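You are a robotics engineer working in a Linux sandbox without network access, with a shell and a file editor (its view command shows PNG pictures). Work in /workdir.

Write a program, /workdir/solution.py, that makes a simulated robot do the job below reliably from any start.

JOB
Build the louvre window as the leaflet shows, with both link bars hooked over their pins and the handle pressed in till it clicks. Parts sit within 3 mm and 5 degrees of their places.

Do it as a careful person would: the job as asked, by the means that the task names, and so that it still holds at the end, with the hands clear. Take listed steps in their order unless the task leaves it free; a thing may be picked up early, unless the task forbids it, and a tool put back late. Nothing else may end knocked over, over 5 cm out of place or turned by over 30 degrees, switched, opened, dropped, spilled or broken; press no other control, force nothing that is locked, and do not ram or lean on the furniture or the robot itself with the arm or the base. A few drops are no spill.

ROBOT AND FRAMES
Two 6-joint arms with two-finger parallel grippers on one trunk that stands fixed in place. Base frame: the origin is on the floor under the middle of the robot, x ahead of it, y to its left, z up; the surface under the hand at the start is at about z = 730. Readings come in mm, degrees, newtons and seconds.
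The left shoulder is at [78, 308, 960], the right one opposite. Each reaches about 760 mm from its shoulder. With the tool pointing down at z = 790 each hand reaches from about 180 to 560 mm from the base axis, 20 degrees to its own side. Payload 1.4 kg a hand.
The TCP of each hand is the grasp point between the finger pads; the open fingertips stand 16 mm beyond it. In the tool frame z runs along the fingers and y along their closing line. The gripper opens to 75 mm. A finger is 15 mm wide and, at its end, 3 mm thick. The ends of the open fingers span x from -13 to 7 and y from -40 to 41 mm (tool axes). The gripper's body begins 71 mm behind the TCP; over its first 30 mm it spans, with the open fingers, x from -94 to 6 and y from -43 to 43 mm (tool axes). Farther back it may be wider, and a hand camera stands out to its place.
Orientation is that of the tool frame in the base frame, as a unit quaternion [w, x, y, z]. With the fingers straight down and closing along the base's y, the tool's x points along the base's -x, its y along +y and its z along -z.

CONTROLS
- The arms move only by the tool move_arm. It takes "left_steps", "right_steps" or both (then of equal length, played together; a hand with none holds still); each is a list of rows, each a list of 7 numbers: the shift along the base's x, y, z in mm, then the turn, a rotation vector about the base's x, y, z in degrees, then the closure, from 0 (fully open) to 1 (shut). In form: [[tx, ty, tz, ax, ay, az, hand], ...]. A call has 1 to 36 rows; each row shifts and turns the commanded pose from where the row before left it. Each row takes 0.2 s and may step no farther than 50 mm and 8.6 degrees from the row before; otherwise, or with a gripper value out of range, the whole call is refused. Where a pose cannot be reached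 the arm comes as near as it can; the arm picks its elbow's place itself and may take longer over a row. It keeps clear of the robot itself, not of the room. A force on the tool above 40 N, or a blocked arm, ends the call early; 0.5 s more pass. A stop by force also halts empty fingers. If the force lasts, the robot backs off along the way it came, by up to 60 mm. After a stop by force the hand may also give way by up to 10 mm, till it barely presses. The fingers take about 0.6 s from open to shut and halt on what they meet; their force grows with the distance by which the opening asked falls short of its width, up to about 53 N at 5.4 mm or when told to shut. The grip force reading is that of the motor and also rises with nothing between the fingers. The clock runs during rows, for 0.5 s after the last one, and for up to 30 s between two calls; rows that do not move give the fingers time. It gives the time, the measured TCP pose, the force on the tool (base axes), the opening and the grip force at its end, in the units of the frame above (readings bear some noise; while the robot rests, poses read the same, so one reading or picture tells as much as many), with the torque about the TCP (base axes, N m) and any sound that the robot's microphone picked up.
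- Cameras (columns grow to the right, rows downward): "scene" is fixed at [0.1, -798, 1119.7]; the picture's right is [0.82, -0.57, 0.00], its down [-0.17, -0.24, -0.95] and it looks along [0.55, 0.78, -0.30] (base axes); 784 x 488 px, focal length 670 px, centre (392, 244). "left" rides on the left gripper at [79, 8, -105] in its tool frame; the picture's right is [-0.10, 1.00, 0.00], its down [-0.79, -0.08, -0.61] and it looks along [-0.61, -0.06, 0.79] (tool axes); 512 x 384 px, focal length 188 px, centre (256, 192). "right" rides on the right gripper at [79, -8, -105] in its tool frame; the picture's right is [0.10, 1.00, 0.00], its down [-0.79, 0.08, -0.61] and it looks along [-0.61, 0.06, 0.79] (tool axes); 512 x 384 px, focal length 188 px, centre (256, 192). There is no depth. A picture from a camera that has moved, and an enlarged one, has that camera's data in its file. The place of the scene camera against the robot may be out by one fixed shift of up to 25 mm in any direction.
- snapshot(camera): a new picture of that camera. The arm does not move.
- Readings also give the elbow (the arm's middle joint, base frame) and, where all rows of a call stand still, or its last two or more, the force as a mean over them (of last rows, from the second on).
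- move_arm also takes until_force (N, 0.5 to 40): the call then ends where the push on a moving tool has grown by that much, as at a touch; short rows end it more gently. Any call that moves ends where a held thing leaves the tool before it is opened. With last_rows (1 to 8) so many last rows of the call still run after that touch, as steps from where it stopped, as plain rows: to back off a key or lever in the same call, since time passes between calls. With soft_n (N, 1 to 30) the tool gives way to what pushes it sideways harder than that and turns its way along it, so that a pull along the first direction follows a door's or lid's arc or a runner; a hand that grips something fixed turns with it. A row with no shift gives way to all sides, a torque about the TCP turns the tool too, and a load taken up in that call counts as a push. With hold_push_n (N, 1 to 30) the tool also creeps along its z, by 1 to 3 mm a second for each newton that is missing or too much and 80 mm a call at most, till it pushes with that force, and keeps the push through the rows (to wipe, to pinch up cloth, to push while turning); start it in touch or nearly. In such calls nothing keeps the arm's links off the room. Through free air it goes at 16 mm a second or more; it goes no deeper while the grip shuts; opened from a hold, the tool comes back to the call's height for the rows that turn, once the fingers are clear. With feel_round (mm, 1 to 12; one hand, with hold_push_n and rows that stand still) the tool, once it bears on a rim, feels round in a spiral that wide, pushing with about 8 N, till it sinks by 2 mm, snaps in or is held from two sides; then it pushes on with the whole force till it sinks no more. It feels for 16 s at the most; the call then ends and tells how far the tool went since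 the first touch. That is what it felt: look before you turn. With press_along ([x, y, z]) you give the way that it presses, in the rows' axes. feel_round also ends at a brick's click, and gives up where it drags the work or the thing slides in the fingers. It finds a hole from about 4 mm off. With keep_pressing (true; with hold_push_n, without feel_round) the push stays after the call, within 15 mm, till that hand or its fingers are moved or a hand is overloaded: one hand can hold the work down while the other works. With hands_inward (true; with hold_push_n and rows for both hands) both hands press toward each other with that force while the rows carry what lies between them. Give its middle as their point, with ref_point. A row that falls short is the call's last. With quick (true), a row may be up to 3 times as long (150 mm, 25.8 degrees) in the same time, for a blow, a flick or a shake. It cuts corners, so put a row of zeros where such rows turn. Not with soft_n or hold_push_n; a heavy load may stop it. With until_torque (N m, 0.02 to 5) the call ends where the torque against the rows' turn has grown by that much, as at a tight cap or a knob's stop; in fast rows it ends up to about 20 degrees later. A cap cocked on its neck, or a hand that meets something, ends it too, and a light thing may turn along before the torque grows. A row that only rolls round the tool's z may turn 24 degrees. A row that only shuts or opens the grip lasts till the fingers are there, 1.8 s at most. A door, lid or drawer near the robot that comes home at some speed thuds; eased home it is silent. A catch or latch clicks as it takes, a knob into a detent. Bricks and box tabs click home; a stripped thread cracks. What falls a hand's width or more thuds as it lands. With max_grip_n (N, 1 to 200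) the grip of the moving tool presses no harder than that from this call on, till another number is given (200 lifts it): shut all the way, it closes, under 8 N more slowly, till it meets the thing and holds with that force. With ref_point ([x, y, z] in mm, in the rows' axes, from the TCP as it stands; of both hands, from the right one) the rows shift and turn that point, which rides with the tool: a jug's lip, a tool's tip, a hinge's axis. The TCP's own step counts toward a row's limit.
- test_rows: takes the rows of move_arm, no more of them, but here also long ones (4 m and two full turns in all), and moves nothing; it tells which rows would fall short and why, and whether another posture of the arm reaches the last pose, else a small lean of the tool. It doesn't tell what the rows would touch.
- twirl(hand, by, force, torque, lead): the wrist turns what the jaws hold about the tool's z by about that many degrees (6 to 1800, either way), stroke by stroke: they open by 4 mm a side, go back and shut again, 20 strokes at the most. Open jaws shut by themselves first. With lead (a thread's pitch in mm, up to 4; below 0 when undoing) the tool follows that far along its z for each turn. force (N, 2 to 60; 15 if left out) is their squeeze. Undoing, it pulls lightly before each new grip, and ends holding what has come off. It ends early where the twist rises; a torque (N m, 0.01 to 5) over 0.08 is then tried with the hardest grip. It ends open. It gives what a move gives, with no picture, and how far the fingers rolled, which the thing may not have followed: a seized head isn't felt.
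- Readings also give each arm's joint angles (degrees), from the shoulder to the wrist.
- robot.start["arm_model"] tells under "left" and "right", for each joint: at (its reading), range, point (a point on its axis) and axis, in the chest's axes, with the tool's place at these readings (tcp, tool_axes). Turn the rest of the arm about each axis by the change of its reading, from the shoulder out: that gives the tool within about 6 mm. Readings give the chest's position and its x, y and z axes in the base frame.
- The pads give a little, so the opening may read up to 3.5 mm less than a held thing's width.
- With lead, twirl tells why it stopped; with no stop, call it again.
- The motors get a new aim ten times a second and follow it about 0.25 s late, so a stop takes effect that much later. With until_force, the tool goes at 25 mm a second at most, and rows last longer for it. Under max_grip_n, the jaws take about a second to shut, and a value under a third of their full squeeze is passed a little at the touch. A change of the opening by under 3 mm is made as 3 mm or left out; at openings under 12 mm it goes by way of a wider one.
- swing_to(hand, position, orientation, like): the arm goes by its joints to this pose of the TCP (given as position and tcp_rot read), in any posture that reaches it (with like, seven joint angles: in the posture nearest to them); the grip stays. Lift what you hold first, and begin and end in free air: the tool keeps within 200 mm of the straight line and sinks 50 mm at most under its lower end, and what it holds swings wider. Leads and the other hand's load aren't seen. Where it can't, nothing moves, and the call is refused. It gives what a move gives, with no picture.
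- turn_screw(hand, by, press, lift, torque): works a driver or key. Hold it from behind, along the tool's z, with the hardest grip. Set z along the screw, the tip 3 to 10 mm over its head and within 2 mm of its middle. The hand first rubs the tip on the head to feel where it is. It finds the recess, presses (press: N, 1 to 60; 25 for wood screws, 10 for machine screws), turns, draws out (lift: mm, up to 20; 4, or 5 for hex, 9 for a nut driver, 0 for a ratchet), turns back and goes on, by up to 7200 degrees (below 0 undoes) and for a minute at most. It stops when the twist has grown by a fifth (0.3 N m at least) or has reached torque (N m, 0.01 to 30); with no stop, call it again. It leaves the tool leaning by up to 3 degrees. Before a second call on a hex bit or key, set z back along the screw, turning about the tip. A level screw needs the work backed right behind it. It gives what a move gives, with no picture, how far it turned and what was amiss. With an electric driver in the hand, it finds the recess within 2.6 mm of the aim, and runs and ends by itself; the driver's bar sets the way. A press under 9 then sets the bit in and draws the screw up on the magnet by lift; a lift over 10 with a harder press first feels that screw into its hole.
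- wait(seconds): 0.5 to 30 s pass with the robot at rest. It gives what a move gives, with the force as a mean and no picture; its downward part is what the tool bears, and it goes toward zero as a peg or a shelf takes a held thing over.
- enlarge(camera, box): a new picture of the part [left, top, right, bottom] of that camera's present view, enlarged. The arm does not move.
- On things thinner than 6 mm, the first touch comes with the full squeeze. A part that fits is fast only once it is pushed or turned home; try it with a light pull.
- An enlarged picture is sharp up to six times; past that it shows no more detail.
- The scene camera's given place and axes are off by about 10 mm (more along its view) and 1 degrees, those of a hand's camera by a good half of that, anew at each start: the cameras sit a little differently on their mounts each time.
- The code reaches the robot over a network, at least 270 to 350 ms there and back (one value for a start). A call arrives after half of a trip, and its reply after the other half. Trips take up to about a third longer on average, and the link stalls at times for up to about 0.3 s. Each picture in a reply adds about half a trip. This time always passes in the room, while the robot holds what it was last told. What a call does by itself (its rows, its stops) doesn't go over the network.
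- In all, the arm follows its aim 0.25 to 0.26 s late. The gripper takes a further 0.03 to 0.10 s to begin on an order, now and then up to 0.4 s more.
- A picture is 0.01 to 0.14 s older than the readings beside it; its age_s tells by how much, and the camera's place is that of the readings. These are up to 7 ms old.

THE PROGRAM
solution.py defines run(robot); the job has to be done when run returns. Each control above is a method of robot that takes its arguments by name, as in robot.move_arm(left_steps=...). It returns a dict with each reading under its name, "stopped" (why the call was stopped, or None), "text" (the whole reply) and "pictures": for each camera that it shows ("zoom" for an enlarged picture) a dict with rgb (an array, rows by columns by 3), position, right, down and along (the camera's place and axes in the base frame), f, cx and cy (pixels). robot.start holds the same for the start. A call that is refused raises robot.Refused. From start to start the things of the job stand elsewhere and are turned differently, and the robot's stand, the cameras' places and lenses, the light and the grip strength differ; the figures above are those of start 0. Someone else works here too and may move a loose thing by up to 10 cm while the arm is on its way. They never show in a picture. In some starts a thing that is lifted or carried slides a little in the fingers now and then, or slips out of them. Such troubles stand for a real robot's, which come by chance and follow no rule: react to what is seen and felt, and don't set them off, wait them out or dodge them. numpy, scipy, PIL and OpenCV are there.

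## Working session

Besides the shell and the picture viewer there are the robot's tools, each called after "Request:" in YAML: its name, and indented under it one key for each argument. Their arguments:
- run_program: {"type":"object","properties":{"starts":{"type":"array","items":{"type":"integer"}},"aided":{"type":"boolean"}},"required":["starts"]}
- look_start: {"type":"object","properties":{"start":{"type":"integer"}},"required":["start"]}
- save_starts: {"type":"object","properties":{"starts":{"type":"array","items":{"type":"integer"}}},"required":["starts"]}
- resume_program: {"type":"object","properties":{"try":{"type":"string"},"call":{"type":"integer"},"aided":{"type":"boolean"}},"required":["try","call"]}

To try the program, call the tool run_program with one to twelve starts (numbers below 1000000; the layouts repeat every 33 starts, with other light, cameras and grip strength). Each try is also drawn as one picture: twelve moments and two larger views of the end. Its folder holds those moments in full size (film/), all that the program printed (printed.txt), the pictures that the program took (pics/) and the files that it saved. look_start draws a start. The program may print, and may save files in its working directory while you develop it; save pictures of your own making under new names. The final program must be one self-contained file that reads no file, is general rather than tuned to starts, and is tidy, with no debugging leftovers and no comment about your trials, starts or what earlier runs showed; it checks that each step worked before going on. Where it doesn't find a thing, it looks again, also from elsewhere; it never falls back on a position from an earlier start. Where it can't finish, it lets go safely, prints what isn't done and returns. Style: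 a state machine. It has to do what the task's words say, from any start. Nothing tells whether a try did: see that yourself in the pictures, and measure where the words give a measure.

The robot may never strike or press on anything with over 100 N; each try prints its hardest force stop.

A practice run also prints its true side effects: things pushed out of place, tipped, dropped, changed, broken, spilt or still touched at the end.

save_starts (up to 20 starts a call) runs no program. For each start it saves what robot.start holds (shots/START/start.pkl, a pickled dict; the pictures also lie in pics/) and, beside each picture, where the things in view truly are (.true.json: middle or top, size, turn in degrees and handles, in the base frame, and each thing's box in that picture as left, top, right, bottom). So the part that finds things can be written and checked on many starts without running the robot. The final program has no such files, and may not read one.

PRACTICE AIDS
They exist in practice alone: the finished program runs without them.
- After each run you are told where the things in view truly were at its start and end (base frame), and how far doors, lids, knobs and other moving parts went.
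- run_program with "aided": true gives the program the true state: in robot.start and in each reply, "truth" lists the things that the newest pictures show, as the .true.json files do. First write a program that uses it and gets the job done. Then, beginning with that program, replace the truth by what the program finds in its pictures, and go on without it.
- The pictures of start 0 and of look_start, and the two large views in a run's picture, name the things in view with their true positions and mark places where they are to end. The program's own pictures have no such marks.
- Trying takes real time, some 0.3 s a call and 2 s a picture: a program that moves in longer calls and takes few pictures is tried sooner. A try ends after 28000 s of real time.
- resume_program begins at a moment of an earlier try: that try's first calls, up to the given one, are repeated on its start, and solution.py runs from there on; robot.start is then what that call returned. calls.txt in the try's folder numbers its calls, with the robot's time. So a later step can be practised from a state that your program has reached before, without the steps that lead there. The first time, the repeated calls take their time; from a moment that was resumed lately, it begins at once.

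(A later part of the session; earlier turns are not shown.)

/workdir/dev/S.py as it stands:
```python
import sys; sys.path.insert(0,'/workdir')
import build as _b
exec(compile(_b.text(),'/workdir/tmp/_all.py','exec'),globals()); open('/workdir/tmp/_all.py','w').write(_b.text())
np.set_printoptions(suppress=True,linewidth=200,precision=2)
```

```bash
cd /workdir; cat src/g_plans.py
```

```text
# ---------------------------------------------------------------- grasps and plans

FINGERTIP, BACK_OFF = 16.0, 48.0
HANDOVER_COST, DRAG_COST = 120.0, 300.0
PAD = np.array([0.0, 0.0, 9.0])
LIGHT_PRESS, FIRM_PRESS = 7.0, 35.0
CLOSING = {"x": turn("z", 90) @ turn("x", 180), "y": turn("x", 180), "z": turn("x", 90)}
Pinch = collections.namedtuple("Pinch", "centre axis width angles beyond cost")


class Kind:
    """A kind of part: its shape, the turns that leave it the same, and the ways to hold it.

    A pinch has the pads close on a point along an axis, from several angles, with the tips so far beyond the point.
    The part comes out of its rack by lift. It is measured at rise above its seat, and its tips begin to go in at
    entry above it. Its twins are poses that look much like it.
    """

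    def __init__(self, name, shape, symmetries, pinches, lift, rise, entry, tips, twins=()):
        self.name, self.shape, self.symmetries = name, shape, np.reshape(symmetries, (-1, 4, 4))
        self.lift, self.rise, self.entry, self.tips, self.twins = lift, rise, entry, np.array(tips, float), twins
        rows = [(S @ shift(*pinch.centre) @ CLOSING[pinch.axis] @ turn("y", angle) @ turn("z", flip)
                 @ shift(0, 0, pinch.beyond - FINGERTIP), pinch.width, pinch.cost)
                for pinch in pinches for S in self.symmetries for angle in pinch.angles for flip in (0, 180)]
        grasps, widths, costs = map(np.array, zip(*rows))
        keep = np.zeros(len(rows), bool)
        keep[np.unique(grasps.round(2).reshape(-1, 16) + 0.0, axis=0, return_index=True)[1]] = True
        keep &= Thing(shape, np.eye(4)).clearance(carry(grasps, hand_balls(widths + 2))) > 0
        self.grasps, self.widths, self.costs = grasps[keep], widths[keep], costs[keep]

    def pairs(self):
        """For each two grasps, the cost of having both on the part at once."""
        return np.array([self.beside(grasp) for grasp in self.grasps])

    def beside(self, grasp):
        """For each grasp, the cost of taking it while another hand has this one."""
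        room = hand_room(carry(inv(grasp) @ self.grasps, hand_balls(self.widths + 16)))
        facing = self.grasps[:, :3, 2] @ grasp[:3, 2]
        return np.where((room > 3) & (facing < 0.55), 8 * np.maximum(14 - room, 0) + 20 * np.maximum(facing, 0), np.inf)


@functools.cache
def hand_field():
    """Distances from a hand with any opening up to 50 mm, on a grid of 4 mm in the tool's axes."""
    balls = hand_balls(np.array([8, 30, 50])).reshape(-1, 4)
    points = block(*(np.arange(-a, b, 4) for a, b in ((140, 148), (100, 104), (240, 60))))
    return np.concatenate([(cdist(some, balls[:, :3]) - balls[:, 3]).min(1)
                           for some in np.array_split(points, 40)]).reshape(72, 51, 75)


def hand_room(balls):
    """The least distance from a hand to each set of balls, which are given in its tool's axes."""
    cells = np.clip(((balls[..., :3] + [140, 100, 240]) / 4).round().astype(int), 0, [71, 50, 74])
    outside = norm(balls[..., :3] + [140, 100, 240] - 4 * cells)
    return (np.hypot(hand_field()[cells[..., 0], cells[..., 1], cells[..., 2]].clip(0), outside) - balls[..., 3]).min(-1)


AROUND, ABOVE = range(0, 360, 15), range(-60, 61, 12)
CLIPS = Kind("clip", CLIP, np.eye(4), [
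    Pinch((0, 0, 38), "x", 32.5, AROUND, 7, 0), Pinch((0, 0, 27), "x", 32.5, AROUND, 7, 12),
    Pinch((-1, 0, PIN_Z), "x", 30.5, AROUND, 7, 25), Pinch((-7, 0, 60), "x", 19, AROUND, 7, 25),
    Pinch((-7, 0, 5), "x", 19, AROUND, 7, 25),
    Pinch((-7, 0, 77), "y", 12, range(-108, 109, 12), 9, 0), Pinch((10, 0, 34), "y", 16, range(0, 360, 30), 7, 10),
    Pinch((-7, 0, 6), "y", 12, range(135, 286, 15), 7, 10)], lift=30, rise=58, entry=26, tips=[(12, 0, 14)],
    twins=[shift(x, 0, 45) @ turn(axis, 180) @ shift(-x, 0, -45) for axis, x in (("x", 0), ("y", -7), ("z", -7))])
SLATS = Kind("slat", SLAT, [turn("z", a) @ shift(0, 0, 50) @ turn("x", b) @ shift(0, 0, -50) for a in (0, 180) for b in (0, 180)], [
    Pinch((0, 0, 82), "y", 5, ABOVE, 14, 0), Pinch((35, 0, 82), "y", 5, ABOVE, 14, 25),
    Pinch((70, 0, 82), "y", 5, ABOVE, 14, 70), Pinch((86, 0, 50), "y", 5, (-120, -90, -60, 60, 90, 120), 14, 80)],
    lift=50, rise=108, entry=86, tips=[(-105, 0, 0), (105, 0, 0)])
BARS = Kind("link bar", BAR, turn("z", [0, 180]), [
    Pinch((44, 0, 16), "y", 4, ABOVE, 7, 0), Pinch((32, 0, 16), "y", 4, ABOVE, 7, 5), Pinch((56, 0, 16), "y", 4, ABOVE, 7, 12),
    Pinch((0, 0, 14), "y", 4, range(0, 360, 30), 7, 0), Pinch((0, 0, 12), "z", 24, range(-30, 211, 30), 2, 30)],
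    lift=25, rise=46, entry=19, tips=[(-SOCKET_PITCH, 0, 0), (SOCKET_PITCH, 0, 0)])
HANDLES = Kind("handle", HANDLE, turn("z", np.arange(0, 360, 20)), [
    Pinch((0, 0, 62), "y", 17, range(0, 121, 15), 9, 0), Pinch((0, 0, 20), "y", 8, (90, 120, 150, 180), 5, 20)],
    lift=28, rise=36, entry=BUSH_TOP - HANDLE_Z, tips=[(0, 0, 0)])

Step = collections.namedtuple("Step", "kind seat name")
STEPS = (
    [Step(CLIPS, shift(side * JAMB, y, 5) @ turn("z", 90 - 90 * side), f"a clip in the jamb {word} the bush")
     for side, word in ((-1, "without"), (1, "with")) for y in (SOCKET_PITCH, 0, -SOCKET_PITCH)]
    + [Step(SLATS, shift(0, y, 9), "a slat") for y in (SOCKET_PITCH, 0, -SOCKET_PITCH)]
    + [Step(BARS, shift(side * BAR_X, 0, PIN_Z + 8 - NOTCH_TOP) @ turn("z", 90), "a link bar") for side in (-1, 1)]
    + [Step(HANDLES, shift(*BUSH, HANDLE_Z), "the handle")])
Pick = collections.namedtuple("Pick", "cost arm part grasp width opening")
Drag = collections.namedtuple("Drag", "cost arm part tool motion")


class Planner(Scene):
    """Chooses grasps, and the hands that a part goes through on the way to its seat."""

    def strain(self, arm, q):
        """The cost of postures near the joints' limits; the first axis runs over the poses of one movement."""
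        return np.nan_to_num(70 * np.exp(-arm.room(q).min(0) / 6), nan=np.inf)

    def placings(self, arm, step, grasps, widths):
        """The cost of seating the part with each grasp, in each of its equal poses."""
        seats = self.frame.T @ step.seat @ step.kind.symmetries
        tools, widths = seats @ grasps[:, None], np.repeat(widths[:, None], len(seats), 1)
        lean = np.degrees(np.arccos(np.clip(-tools[..., 2, 2], -1, 1)))
        lifts = shift(0, 0, np.array([0, 0.5, 1]) * step.kind.rise)[:, None, None]
        q = arm.ik(np.concatenate([lifts @ tools, [tools @ shift(0, 0, -35)]]), margin=0)
        costs = self.strain(arm, q) + lean ** 2 / 40 + np.where(lean > 66, np.inf, 0)
        if step.kind is CLIPS:
            costs += 15 * (grasps[:, 0, 0] < 0)[:, None]
        if step.kind is HANDLES:
            costs[costs > np.sort(costs, 1)[:, 1:2]] = np.inf
        open_ = np.isfinite(costs)
        q = q[:, open_]
        balls = arm.balls(q, widths[open_] + 10)
        force = FIRM_PRESS if step.kind is HANDLES else LIGHT_PRESS
        pressing = q[0] + arm.yielding(q[0], -force * UP, arm.fk(q[0])[..., :3, 3])
        room = np.min([self.clearance(balls, most=6).min(0), arm.own_room(q, balls).min(0), 3 * arm.room(pressing),
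                       arm.own_room(pressing, arm.balls(pressing, widths[open_])) - 3], 0)
        costs[open_] += np.where(room > 0.5, 6 * np.maximum(6 - room, 0), np.inf)
        return costs

    def prospects(self, step):
        """For each arm and grasp, the cost of getting the part seated from there, with up to three handovers."""
        kind = step.kind
        values = {arm: self.placings(arm, step, kind.grasps, kind.widths).min(1) + kind.costs for arm in self.arms}
        for _ in range(3):
            values = {arm: np.minimum(values[arm], HANDOVER_COST + kind.costs + (kind.pairs + values[self.other(arm)]).min(1))
                      for arm in self.arms}
        return values

    def pickings(self, arm, kind, part, values):
        """The best way for the arm to pick the part up, given what each grasp is worth afterwards; or None."""
        index, roll, lift = grid(np.flatnonzero(np.isfinite(values)), (-8, 0, 8), (0, 2, 4))
        index = index.astype(int)
        tools = shift(0, 0, lift) @ part.T @ kind.grasps[index] @ shift(0, 0, 9) @ turn("x", roll) @ shift(0, 0, -9)
        away = [tools @ shift(0, 0, -back) for back in (0, 14, BACK_OFF)]
        q = arm.ik(np.array([*away, shift(0, 0, kind.lift) @ tools]), margin=0)
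        costs = values[index] + self.strain(arm, q) + 30 * (1 + tools[:, 2, 2]) + 1.2 * np.abs(roll) + 9 * lift
        costs += self.random.uniform(0, 25 * part.failures, len(costs))
        best = np.flatnonzero(np.isfinite(costs) & (tools[:, 2, 2] < 0))
        best = best[np.argsort(costs[best])[:500]]
        index, tools, q, costs = index[best], tools[best], q[:, best], costs[best]
        widths, soft, picks = kind.widths[index], self.loose(CLIP), []
        for margin, cost in ((12, 0), (7, 12), (4, 35)) if len(best) else ():
            balls = arm.balls(q[[0, 0, 1, 2]], widths + 2 * margin * np.array([[0], [1], [1], [1]]))
            hard = self.clearance(balls, [part, *soft], 0).min(0)
            beside = self.clearance(balls[1] + [0, 0, 6, 0], [part, *soft], 5)
            others = np.min([np.full(len(best), 30)] + [thing.clearance(balls, 4).min(0) for thing in soft if thing is not part], 0)
            total = costs + cost + 8 * np.maximum(5 - beside, 0) + 14 * np.maximum(4 - others, 0)
            total[(hard < -1.2) | (others < -2.5) | (arm.own_room(q[[0, 0, 1, 2]], balls).min(0) < 0)] = np.inf
            k = total.argmin()
            if np.isfinite(total[k]):
                picks.append(Pick(total[k], arm, part, inv(part.T) @ tools[k], widths[k], widths[k] + 2 * margin))
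        return min(picks, key=lambda pick: pick.cost, default=None)

    def burden(self, part):
        """The cost of taking a part that others lie on, or that was hard to make out or to pick."""
        raised = np.array([part.balls + [0, 0, h, 0] for h in (0, 6, 14, 24)])
        rooms = [thing.clearance(raised) for thing in self.loose(CLIP) if thing is not part]
        covered = sum(room[1:].min() < min(room[0] - 1.5, -1) for room in rooms)
        return 150 * covered + 400 * max(SURE + 0.08 - part.merit, 0) + 60 * part.failures

    def choose(self, step, parts):
        """The best pick for a step among these parts, or a drag that makes a better one possible; or None."""
        def cost(plan):
            return plan.cost + self.burden(plan.part) if plan else np.inf

        values, pairs = self.prospects(step), list(itertools.product(self.arms, parts))
        plans = [self.pickings(arm, step.kind, part, values[arm]) for arm, part in pairs]
        dbg.log("picks", [(p.arm.side, p.part.centre.round(), int(p.cost), int(self.burden(p.part))) for p in plans if p])  #DEV
        if step.kind is not SLATS and all(not plan or plan.cost > values[plan.arm].min() + DRAG_COST for plan in plans):
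            plans += [self.plan_drag(arm, step.kind, part, values[arm]) for arm, part in pairs]
            dbg.log("drags", [(p.arm.side, p.part.centre.round(), int(p.cost), gap(p.motion @ p.tool, p.tool)[[0, 1, 5]]) for p in plans[len(pairs):] if p])  #DEV
        return min(plans, key=cost, default=None)

    def comfort(self, arm, balls, skip):
        """The cost of leaving a part's balls at places where they are hemmed in or hard to reach."""
        x, y, _ = np.moveaxis(balls[..., :3].mean(-2), -1, 0)
        far = np.hypot(x - arm.base()[0, 3], y - arm.base()[1, 3]) - 480
        return 4 * (35 - self.apart(balls, skip, 35)) + np.maximum([far, 270 - x, (-400 - y) / 2], 0).sum(0)

    def hardship(self, arm, kind, part, values, motions):
        """Roughly what it would cost to pick a part up after each of these motions over the table."""
        tools = part.T @ kind.grasps
        index = np.flatnonzero((tools[:, 2, 2] < -0.75) & (np.abs(tools[:, 2, 1]) < 0.3))
        tools = shift(0, 0, 8) @ motions[:, None] @ tools[index]
        costs = values[index] + self.strain(arm, arm.ik(np.array([tools, tools @ shift(0, 0, -BACK_OFF)])))
        near = np.nonzero(np.isfinite(costs))
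        costs[near] += 25 * (6 - self.apart(carry(tools[near], hand_balls(kind.widths[index[near[1]]] + 20)[:, ::3]), [part], 6))
        return costs.min(1, initial=700)

    def drags(self, arm, kind, part, values):
        """Paths along which a part can be dragged, and what each costs till the part is picked up, with more drags or none."""
        x, y, spin = grid(np.arange(-175, 176, 25), np.arange(-175, 176, 25), np.arange(-75, 76, 25))
        steps, marks = np.c_[x, y, 0 * x, np.outer(spin, UP)], np.c_[x, y, spin]
        paths = nudge(np.eye(4), np.multiply.outer(np.linspace(0, 1, 9), steps), part.centre)
        swept = carry(paths[1:], part.balls[::len(part.balls) // 40 + 1] + [0, 0, 1.5, 0])
        bumps = 40 * np.maximum(-self.apart(swept, [part, *self.loose(CLIP)], 1), 0)
        places = 0.4 * self.comfort(arm, swept[-1], [part]) + bumps[-1]
        direct = later = places + self.hardship(arm, kind, part, values, paths[-1])
        hops = cdist(marks, marks)
        hops = np.where(hops < 40, 0.25 * hops + 0.2 * places, np.inf)
        for _ in range(12):
            later = np.minimum(later, (hops + later).min(1))
        costs = np.minimum(direct, later + DRAG_COST / 2) + bumps.max(0) + 0.3 * norm(marks * [1, 1, 1.5])
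        return paths[:, norm(marks) > 0], costs[norm(marks) > 0]

    def plan_drag(self, arm, kind, part, values, count=12000):
        """The best way to drag and turn a part into the open, with the shut fingertips on top of it; or None."""
        balls = part.balls[self.random.integers(len(part.balls), size=count)]
        fingers = np.c_[self.random.normal(size=(count, 2)) * self.random.uniform(0, 1.5, (count, 1)), -np.ones(count)]
        tools = heading(fingers, self.random.normal(size=(count, 3)), balls[:, :3] + balls[:, 3:] * UP) @ shift(0, 0, -FINGERTIP)
        q = arm.ik(shift(0, 0, [[35], [3]]) @ tools)
        able = np.flatnonzero(np.isfinite(q[..., 0]).all(0))[:1000]
        hand = arm.balls(q[:, able], 0.0)
        able = able[np.minimum(self.clearance(hand, [part, *self.loose(CLIP)], 3) - 2, self.apart(hand, most=1)).min(0) > 0]
        if not len(able):
            return None
        paths, efforts = self.drags(arm, kind, part, values)
        efforts += self.random.uniform(0, 30 * part.failures, len(efforts))
        some, able = np.argsort(efforts)[(600 * self.random.random(count) ** 3).astype(int)], self.random.choice(able, count)
        paths, tools = paths[::2, some], tools[able]
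        q = arm.ik(shift(0, 0, 3) @ paths @ tools)
        costs = efforts[some] + self.strain(arm, q) + 80 * (1 + tools[:, 2, 2]) + norm(balls[able, :3] - part.centre)
        for k in np.argsort(costs)[:min(500, np.isfinite(costs).sum())]:
            hand = arm.balls(q[:, k], 0.0)
            if min(self.clearance(hand, [part, *self.loose(CLIP)]).min() - 2, arm.own_room(q[:, k], hand).min() - 8) > 0:
                return Drag(costs[k] + DRAG_COST / 2, arm, part, tools[k], paths[-1, k])
        return None

    def plan_lay_down(self, arm, count=40000):
        """A tool pose at which the held part touches a free part of the table and lies as low as it can."""
        part = arm.held
        parts = pose(Rotation.random(count, self.random).as_matrix()) @ shift(*-part.shape.centre)
        balls = carry(parts, part.shape.balls[::len(part.shape.balls) // 40 + 1])
        heights = -(balls[..., 2] - balls[..., 3]).min(1)
        x, y = self.random.uniform([230, -480], [620, 480], (count, 2)).T
        tools = shift(x, y, TABLE + heights) @ parts @ inv(arm.grip)
        q = arm.ik(shift(0, 0, [[0], [45]]) @ tools)
        hand = carry(tools, hand_balls(arm.width + 16)[::6])
        costs = self.strain(arm, q) + 4 * heights + np.where((hand[..., 2] - hand[..., 3]).min(1) > TABLE + 3, 0, np.inf)
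        best = np.argsort(costs)[:min(600, np.isfinite(costs).sum())]
        costs = costs[best] + self.comfort(arm, carry(tools[best] @ arm.grip, part.shape.balls), [])
        for k in best[np.argsort(costs)]:
            hand = self.balls(arm, q[:, k], arm.width + 16, load=False)
            if min(self.clearance(hand).min(), arm.own_room(q[:, k], hand).min()) > 2:
                return tools[k]
        raise Setback("there is no free place on the table")

    def meeting(self, giver, kind, grasp, width):
        """Joint angles at which the other hand can come in to this grasp on the giver's part, with their cost."""
        taker, count = self.other(giver), 30000
        axes = Rotation.random(count, self.random).as_matrix()
        places = self.random.uniform([250, -170, TABLE + 130], [480, 200, TABLE + 300], (count, 3))
        parts = pose(axes, places) @ shift(*-kind.shape.centre)
        parts = parts[np.isfinite(giver.ik(parts @ inv(giver.grip), margin=6)[:, 0])]
        ways = shift(0, 0, [[0], [-BACK_OFF]])
        gives, takes = giver.ik(parts @ inv(giver.grip) @ ways, margin=6), taker.ik(parts @ grasp @ ways, margin=6)
        costs = (self.strain(giver, gives) + self.strain(taker, takes) + 0.2 * (parts[:, 2, 3] - TABLE)
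                 + 0.2 * (norm(gives[0] - giver.q) + norm(takes[0] - Calibration.USUAL)))
        for k in np.argsort(costs)[:min(60, np.isfinite(costs).sum())]:
            one, two = self.balls(giver, gives[:, k]), taker.balls(takes[:, k], width + 24)
            links = sum(map(len, LINK_BALLS))
            apart = min(between(one[0, :links], two[0]), between(two[0, :links], one[0]))
            rooms = [self.clearance(one).min(), self.clearance(two).min(), apart - 10, between(one[0], two[1]) + 12,
                     giver.own_room(gives[:, k], one).min() + 20, taker.own_room(takes[:, k], two).min() + 20]
            if min(rooms) > 25:
                return costs[k], gives[0, k], takes[1, k]
        return None

    def plan_handover(self, giver, step):
        """The other hand's grasp, its width, and the joint angles of both arms as that hand comes in."""
        kind, plans = step.kind, []
        costs = kind.beside(inv(giver.grip)) + self.prospects(step)[self.other(giver)]
        for tried, k in enumerate(np.argsort(costs)[:min(24, np.isfinite(costs).sum())]):
            if plans and tried >= 5:
                break
            meeting = self.meeting(giver, kind, kind.grasps[k], kind.widths[k])
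            if meeting:
                plans.append((costs[k] + meeting[0], kind.grasps[k], kind.widths[k], *meeting[1:]))
        if not plans:
            raise Setback(f"the {kind.name} can't be passed to the other hand")
        return min(plans, key=lambda plan: plan[0])[1:]
```

```bash
cd /workdir; cat src/h_skills.py src/i_machine.py
```

```text
# ---------------------------------------------------------------- handling parts

ON_TABLE = np.array([3, 3, 2.5, 2.5, 2.5, 3])
IN_HAND = np.array([4, 0.7, 4, 0.8, 5, 0.8])
IN_SEAT = np.array([1.5, 1.5, 3, 2, 2, 2])
SIGHT_DOUBT = np.array([1.0, 1.0, 1.0, 0.3, 0.3, 0.3])
HOVER = 5.0
PECKS = ((0, 0), (0, 1.5), (0, -1.5), (1.3, 0), (-1.3, 0))


def squared(grip, grasp):
    """A part's pose in the hand once the pads have turned it flat and brought it to the middle."""
    axis = grip[:3, np.abs(grip[1, :3]).argmax()]
    spin = Rotation.align_vectors([[0, np.sign(axis[1]), 0]], [axis])[0].as_rotvec(degrees=True)
    grip = nudge(grip, [0, 0, 0, *spin], PAD)
    return shift(0, -put(grip @ grasp, PAD)[1], 0) @ grip


class Fitter(Planner):
    """Picks parts up, passes them from hand to hand, and seats them."""

    def reach(self, arm, tool):
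        """Takes the hand to a pose in free air; the other arm steps aside if it is in the way."""
        other, q = self.other(arm), self.line(arm, tool, tool)[0]
        if between(self.balls(arm, fill([arm.q, q], 12)), self.balls(other)).min() < 60:
            self.travel({other: REST, arm: q})
        else:
            self.travel({arm: q})

    def back_off(self, arm, distance=BACK_OFF):
        """Draws the hand back along its fingers, as far as the arm can."""
        tools = arm.tool @ shift(0, 0, -np.linspace(0, distance, 9))
        self.glide(arm, tools[np.isfinite(arm.ik(tools, margin=-1.5)[:, 0]).cumprod().sum() - 1], speed=20)

    def lift_clear(self, arm, least=0.0):
        """Lifts the hand straight up till it and its load are clear of all things, or as far as the arm can."""
        heights = np.arange(least, 130, 10)
        q = arm.ik(shift(0, 0, heights) @ arm.tool, margin=-1)
        q = q[:np.isfinite(q[:, 0]).cumprod().sum()]
        height = heights[np.minimum(self.clearance(self.balls(arm, q)), 12).argmax()] if len(q) else 0
        if height:
            self.glide(arm, shift(0, 0, height) @ arm.tool, speed=12)

    def release(self, arm, spare=12.0):
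        """Opens the hand by so much on each side."""
        arm.held = None
        self.set_fingers(arm, arm.opening + 2 * spare)

    def make_out(self, views, part, twins, doubt, axes=np.eye(3)):
        """Sets a part's pose by the views, if need be turned to a twin's; returns how well they bear it out."""
        start, trials = part.T, []
        for k, twin in enumerate([np.eye(4), *twins]):
            part.T = start @ twin
            outlines = refit(views, part, doubt, self.random, axes, self.solids())
            share, length = support(outlines)
            trials.append((share * min(length / 100, 1) - 0.04 * bool(k), part.T, outlines))
            if trials[0][0] > 0.8:
                break
        share, part.T, outlines = max(trials, key=lambda trial: trial[0])
        dbg.fit("part %s" % np.round([100 * t[0] for t in trials]), outlines, part, start, self.frame if len(views) > 1 else None)  #DEV
        return share

    def close_in(self, arm, part, grasp, width):
        """Takes the open hand in to the grasp and shuts it."""
        goal, opening = part.T @ grasp, FULL_OPENING * (1 - arm.closure)
        self.settle(arm, goal @ shift(0, 0, -20), goal[:3, 2], within=1.8)
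        self.glide(arm, goal, speed=8, trust=0)
        short = -put(inv(goal), arm.tool[:3, 3])[2]
        if short < 6:
            self.set_fingers(arm, 0)
        dbg.log("closed", arm.side, "short %.1f" % short, "width", arm.opening, width, gap(arm.tool, goal))  #DEV
        if short >= 6 or not max(width - 4.5, SHUT) < arm.opening < width + 3:
            self.set_fingers(arm, opening)
            self.back_off(arm)
            raise Setback("the fingers did not close on the part as they should")
        arm.held, arm.width, arm.grip = part, width, squared(inv(arm.tool) @ part.T, grasp)

    def pick(self, kind, pick):
        """Picks a loose part up, after a last look from just in front of it; tells whether it lay as planned."""
        arm, part, planned = pick.arm, pick.part, pick.part.T
        part.failures += 1
        arm.closure = 1 - pick.opening / FULL_OPENING
        self.reach(arm, part.T @ pick.grasp @ shift(0, 0, -BACK_OFF))
        part.merit = self.make_out([self.look(arm, part.corners)], part, kind.twins, ON_TABLE)
        if part.merit < SURE:
            part.T, part.merit = planned, 0.0
            raise Setback(f"the {kind.name} is not where it was")
        if norm(gap(part.T @ pick.grasp, planned @ pick.grasp)) > 14:
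            return False
        part.merit = 0.0
        self.close_in(arm, part, pick.grasp, pick.width)
        self.things.remove(part)
        part.failures = 0
        self.lift_clear(arm, kind.lift)
        return True

    def drag(self, drag):
        """Drags a part over the table under the shut fingertips."""
        arm, part = drag.arm, drag.part
        part.failures += 1
        arm.closure = 1.0
        self.reach(arm, shift(0, 0, 35) @ drag.tool)
        self.settle(arm, shift(0, 0, 6) @ drag.tool, -UP, within=2.0)
        self.glide(arm, drag.tool, speed=4, trust=0)
        part.T, part.merit = drag.motion @ part.T, 0.0
        self.bear_down(arm, drag.motion @ drag.tool, 4.0, put(arm.tool, FINGERTIP * UP))
        self.lift_clear(arm, 30)

    def lay_down(self, arm):
        """Lays the held part on a free part of the table."""
        part, tool = arm.held, self.plan_lay_down(arm)
        self.reach(arm, shift(0, 0, 45) @ tool)
        self.glide(arm, tool, speed=8, trust=0)
        self.release(arm, 8)
        part.merit = 0.0
        self.things.append(part)
        self.back_off(arm)

    def hand_over(self, giver, step):
        """Passes the held part to the other hand."""
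        taker, part = self.other(giver), giver.held
        grasp, width, giving, taking = self.plan_handover(giver, step)
        taker.closure = 1 - (width + 28) / FULL_OPENING
        self.travel({giver: giving, taker: taking})
        view, felt = self.look(taker, part.corners), part.T
        doubt = np.array([3, 3, 3, 2.5, 2.5, 2.5]) * (1 + part.failures / 2)
        seen = self.make_out([view], part, (), doubt) > SURE
        self.close_in(taker, Thing(part.shape, part.T if seen else felt), grasp, width)
        taker.held = part
        self.release(giver)
        self.back_off(giver)

    # -- seating

    def goal(self, arm, step, x=0.0, y=0.0, z=0.0):
        """The tool's pose that brings the held part to this offset from its seat."""
        return self.frame.T @ step.seat @ shift(x, y, z) @ inv(arm.grip)

    def offset(self, part, step, points):
        """Where these points of a part are, from their places when it is seated."""
        return put(inv(self.frame.T @ step.seat) @ part.T, points) - points

    def height(self, part, step):
        """How far the part's tips are above their places."""
        return self.offset(part, step, step.kind.tips)[:, 2].mean()

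    def watch(self, arm, step, q):
        """Joint angles from which the other hand sees the seat from the side, while this arm is at q."""
        watcher, seat = self.other(arm), self.frame.T @ step.seat
        points = put(seat @ shift(0, 0, step.kind.entry), step.kind.shape.corners)
        side, whim = arm.fk(q)[:3, 1], self.random.normal(0, 70 * arm.held.failures, 3)
        q = self.vantage(watcher, points, (220, 400), lambda ways, _: 450 * (1 - np.abs(ways @ side)) + ways @ whim,
                         self.balls(arm, q, load=False), skip=self.seated())
        return REST if q is None else q

    def frame_view(self, arm, landmarks):
        """A whole picture from a hand's camera with its pose set by the frame, or None if that is not seen."""
        view, trials = self.look(arm), []
        for rough in (False, True):
            outlines = self.orient(view, landmarks, rough)
            share, length = support(outlines)
            dbg.fit("frame " + arm.side, outlines, view, view.T_read)  #DEV
            trials.append((share * min(length / 400, 1), view.T))
            if trials[0][0] > 0.72:
                break
        share, view.T = max(trials, key=lambda trial: trial[0])
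        return view if share > 0.52 else None

    def gauge(self, arm, step, part, doubt, twins=()):
        """Measures with both cameras where a part is against the frame, and where the frame is for this arm.

        Returns how well the pictures bear out the part's pose.
        """
        landmarks = [self.frame, *(each for each in self.seated() if each.shape is CLIP)]
        points, guess = np.vstack([part.corners, put(self.frame.T @ step.seat, part.shape.corners)]), part.T
        wholes, closes, beliefs = [], [], []
        for each in (arm, self.other(arm)):
            whole = self.frame_view(each, landmarks)
            if whole:
                close = self.look(each, points, margin=20)
                close.T, wholes, closes = whole.T, wholes + [whole], closes + [close]
                beliefs += [Belief(whole, 4 * CAMERA_DOUBT), Belief(close, 0.15 * CAMERA_DOUBT, anchor=whole)]
            elif each is arm:
                self.frame.merit = 0.0
                raise Setback("the frame is not where it was")
        if arm.held:
            part.T = guess = closes[0].T @ inv(arm.mount()) @ arm.grip
        axes = (guess @ inv(arm.grip))[:3, :3]
        self.make_out(closes, part, twins, doubt + SIGHT_DOUBT, axes)
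        beliefs.append(Belief(part, doubt, axes, anchor=closes[0]) if arm.held else Belief(part, doubt))
        outlines = adjust(wholes + closes, [*landmarks, part], beliefs, (2, 2, 1.5, 1.5, 1, 1), self.solids())
        share, length = support([outline for outline in outlines if outline.view in closes], part)
        dbg.fit("gauge", [outline for outline in outlines if outline.view in closes], part, guess, self.frame, wholes)  #DEV
        world = arm.camera(arm.motors) @ inv(closes[0].T)
        self.move_frame(world @ self.frame.T)
        part.T = world @ part.T
        return share * min(length / 100, 1)

    def gauge_grip(self, arm, step, doubt):
        """Measures how the part sits in the hand."""
        part = arm.held
        share = self.gauge(arm, step, part, doubt)
        if share < SURE:
            share = self.gauge(arm, step, part, IN_HAND * [2.5, 1.5, 2.5, 1.5, 2.5, 1.5], step.kind.twins)
        if share < 0.5:
            raise Setback(f"the {step.kind.name} can't be made out in the hand")
        arm.grip = inv(arm.tool) @ part.T

    def hover(self, arm, step, x=0.0, y=0.0):
        """Brings the part's tips to just above the way in; a clip comes from inside the frame, along the jamb."""
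        inward = float(step.kind is CLIPS)
        way = (self.frame.T @ step.seat)[:3, :3] @ unit([0.4 * inward, 0, -1])
        goal = self.goal(arm, step, x - inward, y, step.kind.entry + HOVER)
        self.settle(arm, goal, way, 0.9, put(arm.grip, step.kind.tips))

    def line_up(self, arm, step):
        """Brings the held part over its seat and measures it there; tells whether it sits in the hand as planned."""
        kind, planned = step.kind, arm.grip
        above = self.goal(arm, step, -4.0 * (kind is CLIPS), 0, kind.rise)
        q = self.line(arm, above, above)[0]
        self.travel({self.other(arm): self.watch(arm, step, q), arm: q})
        self.gauge_grip(arm, step, IN_HAND)
        if norm(gap(arm.grip, planned)[3:]) > 12:
            return False
        for _ in range(3):
            self.hover(arm, step)
            before = self.offset(arm.held, step, kind.tips)
            self.gauge_grip(arm, step, IN_HAND / 2)
            change = self.offset(arm.held, step, kind.tips) - before
            dbg.log("change", change.ravel(), "now", self.offset(arm.held, step, kind.tips).ravel())  #DEV
            if np.abs(change).max() < 3:
                return True
        raise Setback(f"the {kind.name} does not keep still")

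    def enter(self, arm, step):
        """Lowers the lined-up part into the way in; where it meets the rim, it tries a little to each side."""
        kind, part = step.kind, arm.held
        depth = 17 if kind is BARS else 12
        for x, y in PECKS:
            miss = self.offset(part, step, kind.tips) - [x - (kind is CLIPS), y, kind.entry + HOVER]
            if norm(miss * [1, 1, 0.35]).max() > 1:
                self.hover(arm, step, x, y)
            self.glide(arm, *(self.goal(arm, step, x, y, kind.entry + z) for z in (1, -depth)), speed=4, trust=0)
            dbg.log("peck", x, y, self.offset(part, step, kind.tips).ravel(), arm.force)  #DEV
            if self.height(part, step) < kind.entry - depth + 6.5:
                return
            self.glide(arm, self.goal(arm, step, x, y, kind.entry + HOVER + 3), speed=8)
        raise Setback(f"the {kind.name} does not go in")

    def press_home(self, arm, step):
        """Lowers the part all the way and presses on it: the handle till it clicks, the others till they are down."""
        kind, part, clicks = step.kind, arm.held, self.clicks
        self.glide(arm, self.goal(arm, step), speed=9, trust=0)
        for force in (22, 30, FIRM_PRESS, FIRM_PRESS) if kind is HANDLES else (LIGHT_PRESS, 2 * LIGHT_PRESS, 25):
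            self.bear_down(arm, self.goal(arm, step), force, put(part.T, kind.tips.mean(0)))
            dbg.log("pressed", force, self.clicks - clicks, self.offset(part, step, kind.tips).ravel(), arm.force)  #DEV
            if len(self.steps) % 3 == 0 and self.clicks == clicks and force < 25 and kind is not HANDLES: continue  #DEV
            if self.clicks > clicks if kind is HANDLES else self.height(part, step) < 3:
                return
        if not self.is_fast(arm):
            raise Setback(f"the {kind.name} does not go home")

    def is_fast(self, arm):
        """Tries the held part with a light pull."""
        start = arm.tool
        self.glide(arm, shift(0, 0, 16) @ start, speed=5, trust=0)
        if arm.tool[2, 3] > start[2, 3] + 6:
            return False
        self.send({arm: np.linspace(arm.aim, arm.motors, 4)[1:]})
        return True

    def check(self, arm, step, part):
        """Looks at a part that was let go in its seat; tells whether it sits there."""
        part.T = self.frame.T @ step.seat
        part.merit = self.gauge(arm, step, part, IN_SEAT)
        miss = self.offset(part, step, part.shape.corners).mean(0)
        dbg.log("seated", step.name, "%.2f" % part.merit, miss)  #DEV
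        return part.merit > 0.45 and norm(miss) < 3.5


# ---------------------------------------------------------------- the state machine

PATIENCE = 30
PATIENCE = 10  #DEV
TILES = np.array([(x, y) for x in (330, 620) for y in (-430, -150, 130, 410)], float)


class Job(Fitter):
    """Each state is a method that does one stage of the work and returns the next state."""

    def __init__(self, robot):
        super().__init__(robot)
        self.steps, self.detours = list(STEPS), 0
        self.surveyed, self.plan, self.spots = False, None, []

    @property
    def step(self):
        return self.steps[0]

    @property
    def holder(self):
        return next((arm for arm in self.arms if arm.held), None)

    def calibrating(self):
        self.locate_frame()
        for arm in self.arms:
            self.sight_fingers(arm)
        return self.surveying

    def surveying(self):
        self.survey()
        self.surveyed = True
        return self.choosing

    def relocating(self):
        self.relocate_frame()
        return self.routing if self.holder else self.choosing

    def choosing(self):
        """Decides how to get hold of a part; one that lies in the seat's way goes first."""
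        shape = self.step.kind.shape
        seat = Thing(shape, self.frame.T @ self.step.seat)
        parts = [part for part in self.loose(shape) if seat.clearance(part.balls) < 10] or self.loose(shape)
        self.plan = self.choose(self.step, parts)
        if self.plan and self.plan.part.merit < SURE:
            self.spots.insert(0, (self.plan.part.centre, shape.radius + (40 if self.plan.part.merit else 100)))
        elif self.plan and self.plan.part.failures % 4 < 3:
            return self.picking if isinstance(self.plan, Pick) else self.dragging
        elif self.plan:
            self.plan.part.failures += 1
        return self.searching

    def searching(self):
        """Looks at the next spot; with none left, at the whole table, tile by tile."""
        shape = self.step.kind.shape
        self.detours += 1
        if not self.spots:
            usual = (400, 300 if shape is SLAT else -300)
            self.spots = [(tile, 170) for tile in TILES[np.argsort(norm(TILES - usual))]]
        self.inspect(shape, *self.spots.pop(0), sum(step.kind.shape is shape for step in self.steps))
        return self.choosing

    def dragging(self):
        self.drag(self.plan)
        return self.choosing

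    def picking(self):
        return self.routing if self.pick(self.step.kind, self.plan) else self.choosing

    def routing(self):
        """Decides whether this hand seats the part, passes it on, or lays it down to take it anew."""
        arm, kind = self.holder, self.step.kind
        if arm.held.failures >= 5 and kind in (CLIPS, HANDLES):
            return self.laying_down
        costs = self.placings(arm, self.step, inv(arm.grip)[None], np.array([arm.width]))[0]
        dbg.log("routing", arm.side, costs.min())  #DEV
        if costs.min() > 200 + 100 * arm.held.failures:
            return self.passing
        arm.grip = arm.grip @ inv(kind.symmetries[costs.argmin()])
        return self.lining_up

    def passing(self):
        self.detours += 1
        self.hand_over(self.holder, self.step)
        return self.routing

    def laying_down(self):
        self.holder.held.failures = 0
        self.lay_down(self.holder)
        return self.choosing

    def lining_up(self):
        if self.line_up(self.holder, self.step):
            return self.inserting
        self.detours += 1
        return self.routing

    def inserting(self):
        arm, part = self.holder, self.holder.held
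        self.enter(arm, self.step)
        self.press_home(arm, self.step)
        self.things.append(part)
        self.release(arm, 5)
        self.plan = arm, part
        self.back_off(arm, 35)
        return self.checking

    def checking(self):
        arm, part = self.plan
        if not self.check(arm, self.step, part):
            raise Setback(f"the {self.step.kind.name} does not sit in its place")
        part.seat = self.steps.pop(0).seat
        self.move_frame(levelled(self.frame.T))
        self.detours, self.spots = 0, []
        self.lift_clear(arm)
        return self.choosing if self.steps else self.parking

    def recovering(self):
        """Notes a part that has slipped out, gets the hands clear, and goes on from what is then known."""
        self.detours += 1
        for arm in self.arms:
            if arm.held and arm.opening < SHUT:
                part, arm.held = arm.held, None
                part.T, part.merit = shift(0, 0, TABLE - part.corners[:, 2].min()) @ part.T, 0.0
                self.things.append(part)
            elif arm.held:
                arm.held.failures += 1
            self.lift_clear(arm)
        if not self.surveyed:
            return self.restarting
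        if not self.frame.merit:
            return self.relocating
        return self.routing if self.holder else self.choosing

    def restarting(self):
        self.forget()
        return self.calibrating

    def giving_up(self):
        self.detours = 0
        if self.holder:
            self.lay_down(self.holder)
        return self.parking

    def parking(self):
        self.travel({arm: REST for arm in self.arms})
        return None


def run(robot):
    job = Job(robot)
    state = job.calibrating
    job, state = dbg.start(robot, globals())  #DEV
    while state:
        dbg.state(job, state)  #DEV
        try:
            state = state()
        except (Setback, robot.Refused, ValueError, IndexError, cv2.error):
            dbg.setback()  #DEV
            state = None if state in (job.giving_up, job.parking) else job.recovering
        if job.detours > PATIENCE:
            state = job.giving_up
    for step in job.steps:
        print("Not done:", step.name)
```

```bash
cd /workdir; cat dev/ortho.py; cat dev/dbg.py; ls runs/026_start49/st | head -50; ls runs/026_start49; cat tmp/bench.py
```

```text
import numpy as np, cv2
def ortho(G,v,o,ex,ey,ra,rb,R=3,step=10,gam=.7,text=''):
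    a,b=np.meshgrid(np.arange(ra[0],ra[1],1/R),np.arange(rb[1],rb[0],-1/R))
    P=np.array(o,float)+a[...,None]*np.array(ex,float)+b[...,None]*np.array(ey,float)
    px=v.pixels(P); im=cv2.remap(v.rgb,px[...,0].astype('f4'),px[...,1].astype('f4'),cv2.INTER_CUBIC)
    im=(255*(im/255.)**gam).astype('uint8'); ov=im.copy()
    for t in range(int(np.ceil(ra[0]/step))*step,int(ra[1]),step):
        x=int(round((t-ra[0])*R)); cv2.line(ov,(x,0),(x,len(im)),(255,0,0) if t%(5*step)==0 else (0,0,255),1)
    for t in range(int(np.ceil(rb[0]/step))*step,int(rb[1]),step):
        y=int(round((rb[1]-t)*R)); cv2.line(ov,(0,y),(im.shape[1],y),(255,0,0) if t%(5*step)==0 else (0,0,255),1)
    im=cv2.addWeighted(im,.75,ov,.25,0)
    for t in range(int(np.ceil(ra[0]/step/5))*step*5,int(ra[1]),step*5): cv2.putText(im,str(t),(int((t-ra[0])*R)+2,len(im)-4),0,.4,(255,255,0),1)
    for t in range(int(np.ceil(rb[0]/step/5))*step*5,int(rb[1]),step*5): cv2.putText(im,str(t),(2,int((rb[1]-t)*R)-2),0,.4,(255,255,0),1)
    cv2.putText(im,text,(40,14),0,.5,(255,255,255),1); return im
import numpy as np, cv2, pickle, sys, os, time
def draw(view,outlines=(),scale=2,gam=0.7,mask=False,text=None):
    im=(255*(view.rgb/255.)**gam).astype('uint8')
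    if mask: im[view.blocked<9999]=(im[view.blocked<9999]*.6+[90,0,0]).astype('uint8')
    im=cv2.resize(im,None,fx=scale,fy=scale,interpolation=cv2.INTER_CUBIC)
    for o in outlines:
        if o.view is not view: continue
        good=np.exp(-o.offset**2/(0.8**2+(0.5*o.scale)**2))*np.minimum(2*o.strength,1)>.4 if hasattr(o,'offset') else np.ones(len(o.pixels),bool)
        for p,g in zip((o.pixels+.5)*scale-.5,good): cv2.circle(im,tuple(int(round(a*16)) for a in p),int(8+4*scale),(0,255,0) if g else (255,0,255),-1,cv2.LINE_AA,4)
    if text: cv2.putText(im,text,(4,14),0,.45,(255,255,0),1,cv2.LINE_AA)
    return im
def show(ims,cols,path='/workdir/tmp/s1.png'):
    H=max(i.shape[0] for i in ims);W=max(i.shape[1] for i in ims); S=np.zeros((H*((len(ims)+cols-1)//cols),W*cols,3),'uint8')
    for k,i in enumerate(ims): S[(k//cols)*H:(k//cols)*H+i.shape[0],(k%cols)*W:(k%cols)*W+i.shape[1]]=i
    cv2.imwrite(path,S[...,::-1])
VIEWS=[]; T0=time.time(); LIVE=False
def begin(robot):
    global LIVE; LIVE=True
    np.set_printoptions(suppress=True,linewidth=220,precision=1)
    sys.stdout=open('out.txt','w',buffering=1)
def log(*a):
    print('[%4d]'%(time.time()-T0),*a)
def seen(view):
    view.n=len(VIEWS); view.T_read=view.T.copy(); view.truth=TRUTH; VIEWS.append(view)
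def moved(body,plans,done):
    if LIVE:
        for arm,rows in plans.items():
            g=arm.fk(rows[-1]); log('   move',arm.side,len(rows),'to',g[:3,3],'err',arm.tool[:3,3]-g[:3,3],'dq',arm.q-rows[-1],'F',arm.force,'w',arm.opening,'' if done else 'STOPPED')
def save(name,obj):
    import __main__,types
    class P(pickle.Pickler):
        def persistent_id(s,o):
            if type(o).__name__=='Robot' or type(o).__name__=='Mock': return ('robot',)
            if type(o).__name__=='Kind': return ('g',[k for k,v in G.items() if v is o][0])
            if isinstance(o,type) and o.__name__ in G and G[o.__name__] is o: return ('g',o.__name__)
            if type(o).__name__=='Shape':
                for k,v in G.items():
                    if v is o: return ('g',k)
            return None
    P(open(name,'wb')).dump(obj)
def load(name,G_,robot=None):
    class U(pickle.Unpickler):
        def persistent_load(s,p): return robot if p[0]=='robot' else G_.get(p[1])
    return U(open(name,'rb')).load()
G={}
CALLS=0; TRUTH=[]; FITS=0
def called(method,reply):
    global CALLS,TRUTH; CALLS+=1
    if reply.get('truth') and reply.get('pictures'): TRUTH=reply['truth']
    t=reply.get('text','')
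    if LIVE: open('replies.txt','a').write('== %d %s %s\n%s\n'%(CALLS,method,[k for k in reply if not k.startswith(('left_','right_'))],t))
    for l in t.splitlines():
        if LIVE and any(w in l for w in('heard','stopped','left the','slip')): log('   HEARD',CALLS,l[:230])
def start(robot,G_):
    global G,CALLS; G=G_; begin(robot); os.makedirs('st',exist_ok=True); os.makedirs('fit',exist_ok=True)
    if 'scene' not in (robot.start.get('pictures') or {}):
        name=open('/workdir/tmp/resume.txt').read().split()
        job,state,CALLS=load(name[0],G,robot); log('resumed',name,state,CALLS)
        for arm in job.arms: arm.read(robot.start)
        for k,v in dict(detours=0,plan=None,spots=[],surveyed=True,clicks=0).items(): vars(job).setdefault(k,v)
        job.frame.merit=1.
        if len(name)>2: exec(' '.join(name[2:]),G,dict(job=job))
        return job,getattr(job,name[1] if len(name)>1 else state)
    job=G['Job'](robot); return job,job.calibrating
def state(job,state):
    log('STATE',state.__name__,'call',CALLS,'step',12-len(job.steps))
    w=job.wide_views; job.wide_views=[]; job.calibration.cov=None
    save('st/%03d_%s.pkl'%(CALLS,state.__name__),(job,state.__name__,CALLS)); job.wide_views=w
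NAME={'CLIP':'slat clip','SLAT':'glass slat','BAR':'link bar','HANDLE':'louvre handle'}
def fit(tag,outlines,item,before,frame=None,wholes=()):
    global FITS; FITS+=1
    if not LIVE: return
    sh,ln=G['support'](outlines,item if hasattr(item,'shape') else None); extra=''; views=list({id(o.view):o.view for o in outlines}.values())
    if item is None:
        for k,v in enumerate(views): cv2.imwrite('fit/%03d_%d.jpg'%(FITS,k),draw(v,outlines,1.5,text='%d %s'%(FITS,tag))[...,::-1])
        return log('FIT',FITS,tag)
    c=G['shift'](*item.shape.centre) if hasattr(item,'shape') else np.eye(4)
    if hasattr(item,'shape'):
        n=[v for k,v in NAME.items() if G[k] is item.shape][0]; T=[t for v in views for t in v.truth if t['name']==n]
        if T:
            t=min(T,key=lambda t:np.linalg.norm(item.centre-t['centre'])); e=item.centre-t['centre']; extra='| err %s'%e
            F=[t for v in views for t in v.truth if t['name']=='louvre frame']
            if frame and F:
                Ft=G['shift'](*F[0]['centre'][:2],730)@G['turn']('z',F[0]['yaw'])
                extra='| in frame %s true %s tilt %s yaw %s'%(G['put'](G['inv'](frame.T),item.centre),G['put'](G['inv'](Ft),np.array(t['centre'],float)),t['tilt'],(t['yaw']-F[0]['yaw']+180)%360-180)
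    log('FIT',FITS,tag,'%.2f %d'%(sh,ln),G['gap'](item.T@c,before@c),extra)
    for k,v in enumerate(views): cv2.imwrite('fit/%03d_%d.jpg'%(FITS,k),draw(v,outlines,1.5,text='%d %s %s'%(FITS,tag,v.arm.side))[...,::-1])
    for v in views: v.masks={}
    save('fit/%03d.pkl'%FITS,(tag,views,item,before,frame))
    if wholes: save('fit/%03d_w.pkl'%FITS,wholes)

def setback():
    import traceback
    e=sys.exc_info()[1]
    log('SETBACK',e if type(e).__name__=='Setback' else 'EXCEPTION '+traceback.format_exc())
000_calibrating.pkl
014_surveying.pkl
036_choosing.pkl
036_picking.pkl
043_passing.pkl
043_routing.pkl
050_lining_up.pkl
050_routing.pkl
060_inserting.pkl
081_recovering.pkl
082_lining_up.pkl
082_routing.pkl
095_inserting.pkl
113_recovering.pkl
114_lining_up.pkl
114_routing.pkl
129_inserting.pkl
153_recovering.pkl
154_lining_up.pkl
154_routing.pkl
165_inserting.pkl
188_recovering.pkl
189_laying_down.pkl
189_lining_up.pkl
189_recovering.pkl
189_routing.pkl
195_choosing.pkl
195_picking.pkl
201_lining_up.pkl
201_routing.pkl
222_recovering.pkl
223_relocating.pkl
227_recovering.pkl
228_relocating.pkl
232_recovering.pkl
233_relocating.pkl
237_recovering.pkl
237_relocating.pkl
241_recovering.pkl
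242_giving_up.pkl
calls.txt
film
film.png
fit
out.txt
pics
printed.txt
replies.txt
solution.py
st
"""bench.py part nparts RUN..: reruns the gauges of old-style runs (zoom only) with the present code"""
import sys,re,glob,copy,time; sys.path.insert(0,'dev')
from S import *; import S as SS
np.set_printoptions(suppress=True,precision=1,linewidth=200); dbg.G=vars(SS); dbg.log=lambda *a:0
cases=[]
for r in sys.argv[3:]:
    r,_,only=r.partition(':'); only=set(map(int,only.split(','))) if only else None
    for l in open('runs/%s/out.txt'%r):
        m=re.search(r'STATE (\w+) call (\d+) step (\d+)',l)
        if m: st=m; k=0
        m=re.search(r'FIT (\d+) frame',l)
        if m: lastf=int(m[1])
        m=re.search(r'FIT (\d+) part \[(.*?)\] ([\d.]+) .*in frame \[(.*?)\] true \[(.*?)\]',l)
        if m and int(m[1])==lastf+1:
            k+=1
            if (int(m[1]) in only) if only else int(st[3])<6: cases.append((r,st[1],int(st[2]),k,int(m[1]),np.array(m[4].split(),float),np.array(m[5].split(),float)))
for r,state,call,k,n,old,true in cases[int(sys.argv[1])::int(sys.argv[2])]:
    job,_,_=dbg.load('runs/%s/st/%03d_%s.pkl'%(r,call,state),vars(SS))
    tag,views,item,before,frame=dbg.load('runs/%s/fit/%03d.pkl'%(r,n),vars(SS))
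    _,_,v0,Tread,_=dbg.load('runs/%s/fit/%03d.pkl'%(r,n-2),vars(SS))
    job.move_frame(inv(Tread@inv(v0.T))@frame.T)
    arm=getattr(job,views[0].arm.side); pics={}
    for v in views:
        a=getattr(job,v.arm.side); a.motors=v.motors; v.arm=a; pics[a]=v
    def look(a,*x,**kw):
        v=copy.copy(pics[a]); v.masks={}; v.T=a.camera(a.motors); return v
    job.look=look; t0=time.time(); OUT=[]
    dbg.fit=lambda tag,o,*a:OUT.append((tag,o))
    try:
        if state=='checking':
            part=job.plan[1]; part.T=job.frame.T@job.step.seat; sh=job.gauge(arm,job.step,part,IN_SEAT)
        else:
            part=arm.held; part.T=before; arm.grip=inv(arm.tool)@before; sh=job.gauge(arm,job.step,part,IN_HAND if k==1 else IN_HAND/1.3)
    except Setback as e: print(r,n,e); continue
    e=put(inv(job.frame.T),part.centre)-true
    print(r[-2:],'#%d'%n,state[:2],'old',old-true,'new',e,'%.2f'%sh,'%ds'%(time.time()-t0),flush=True)
    o=OUT[-1][1]; vs=list({id(x.view):x.view for x in o}.values())
    cv2.imwrite('tmp/b/%s_%d.jpg'%(r[-2:],n),np.hstack([dbg.draw(v,o,1.5,text='%s %d'%(r,n)) for v in vs])[...,::-1])
```

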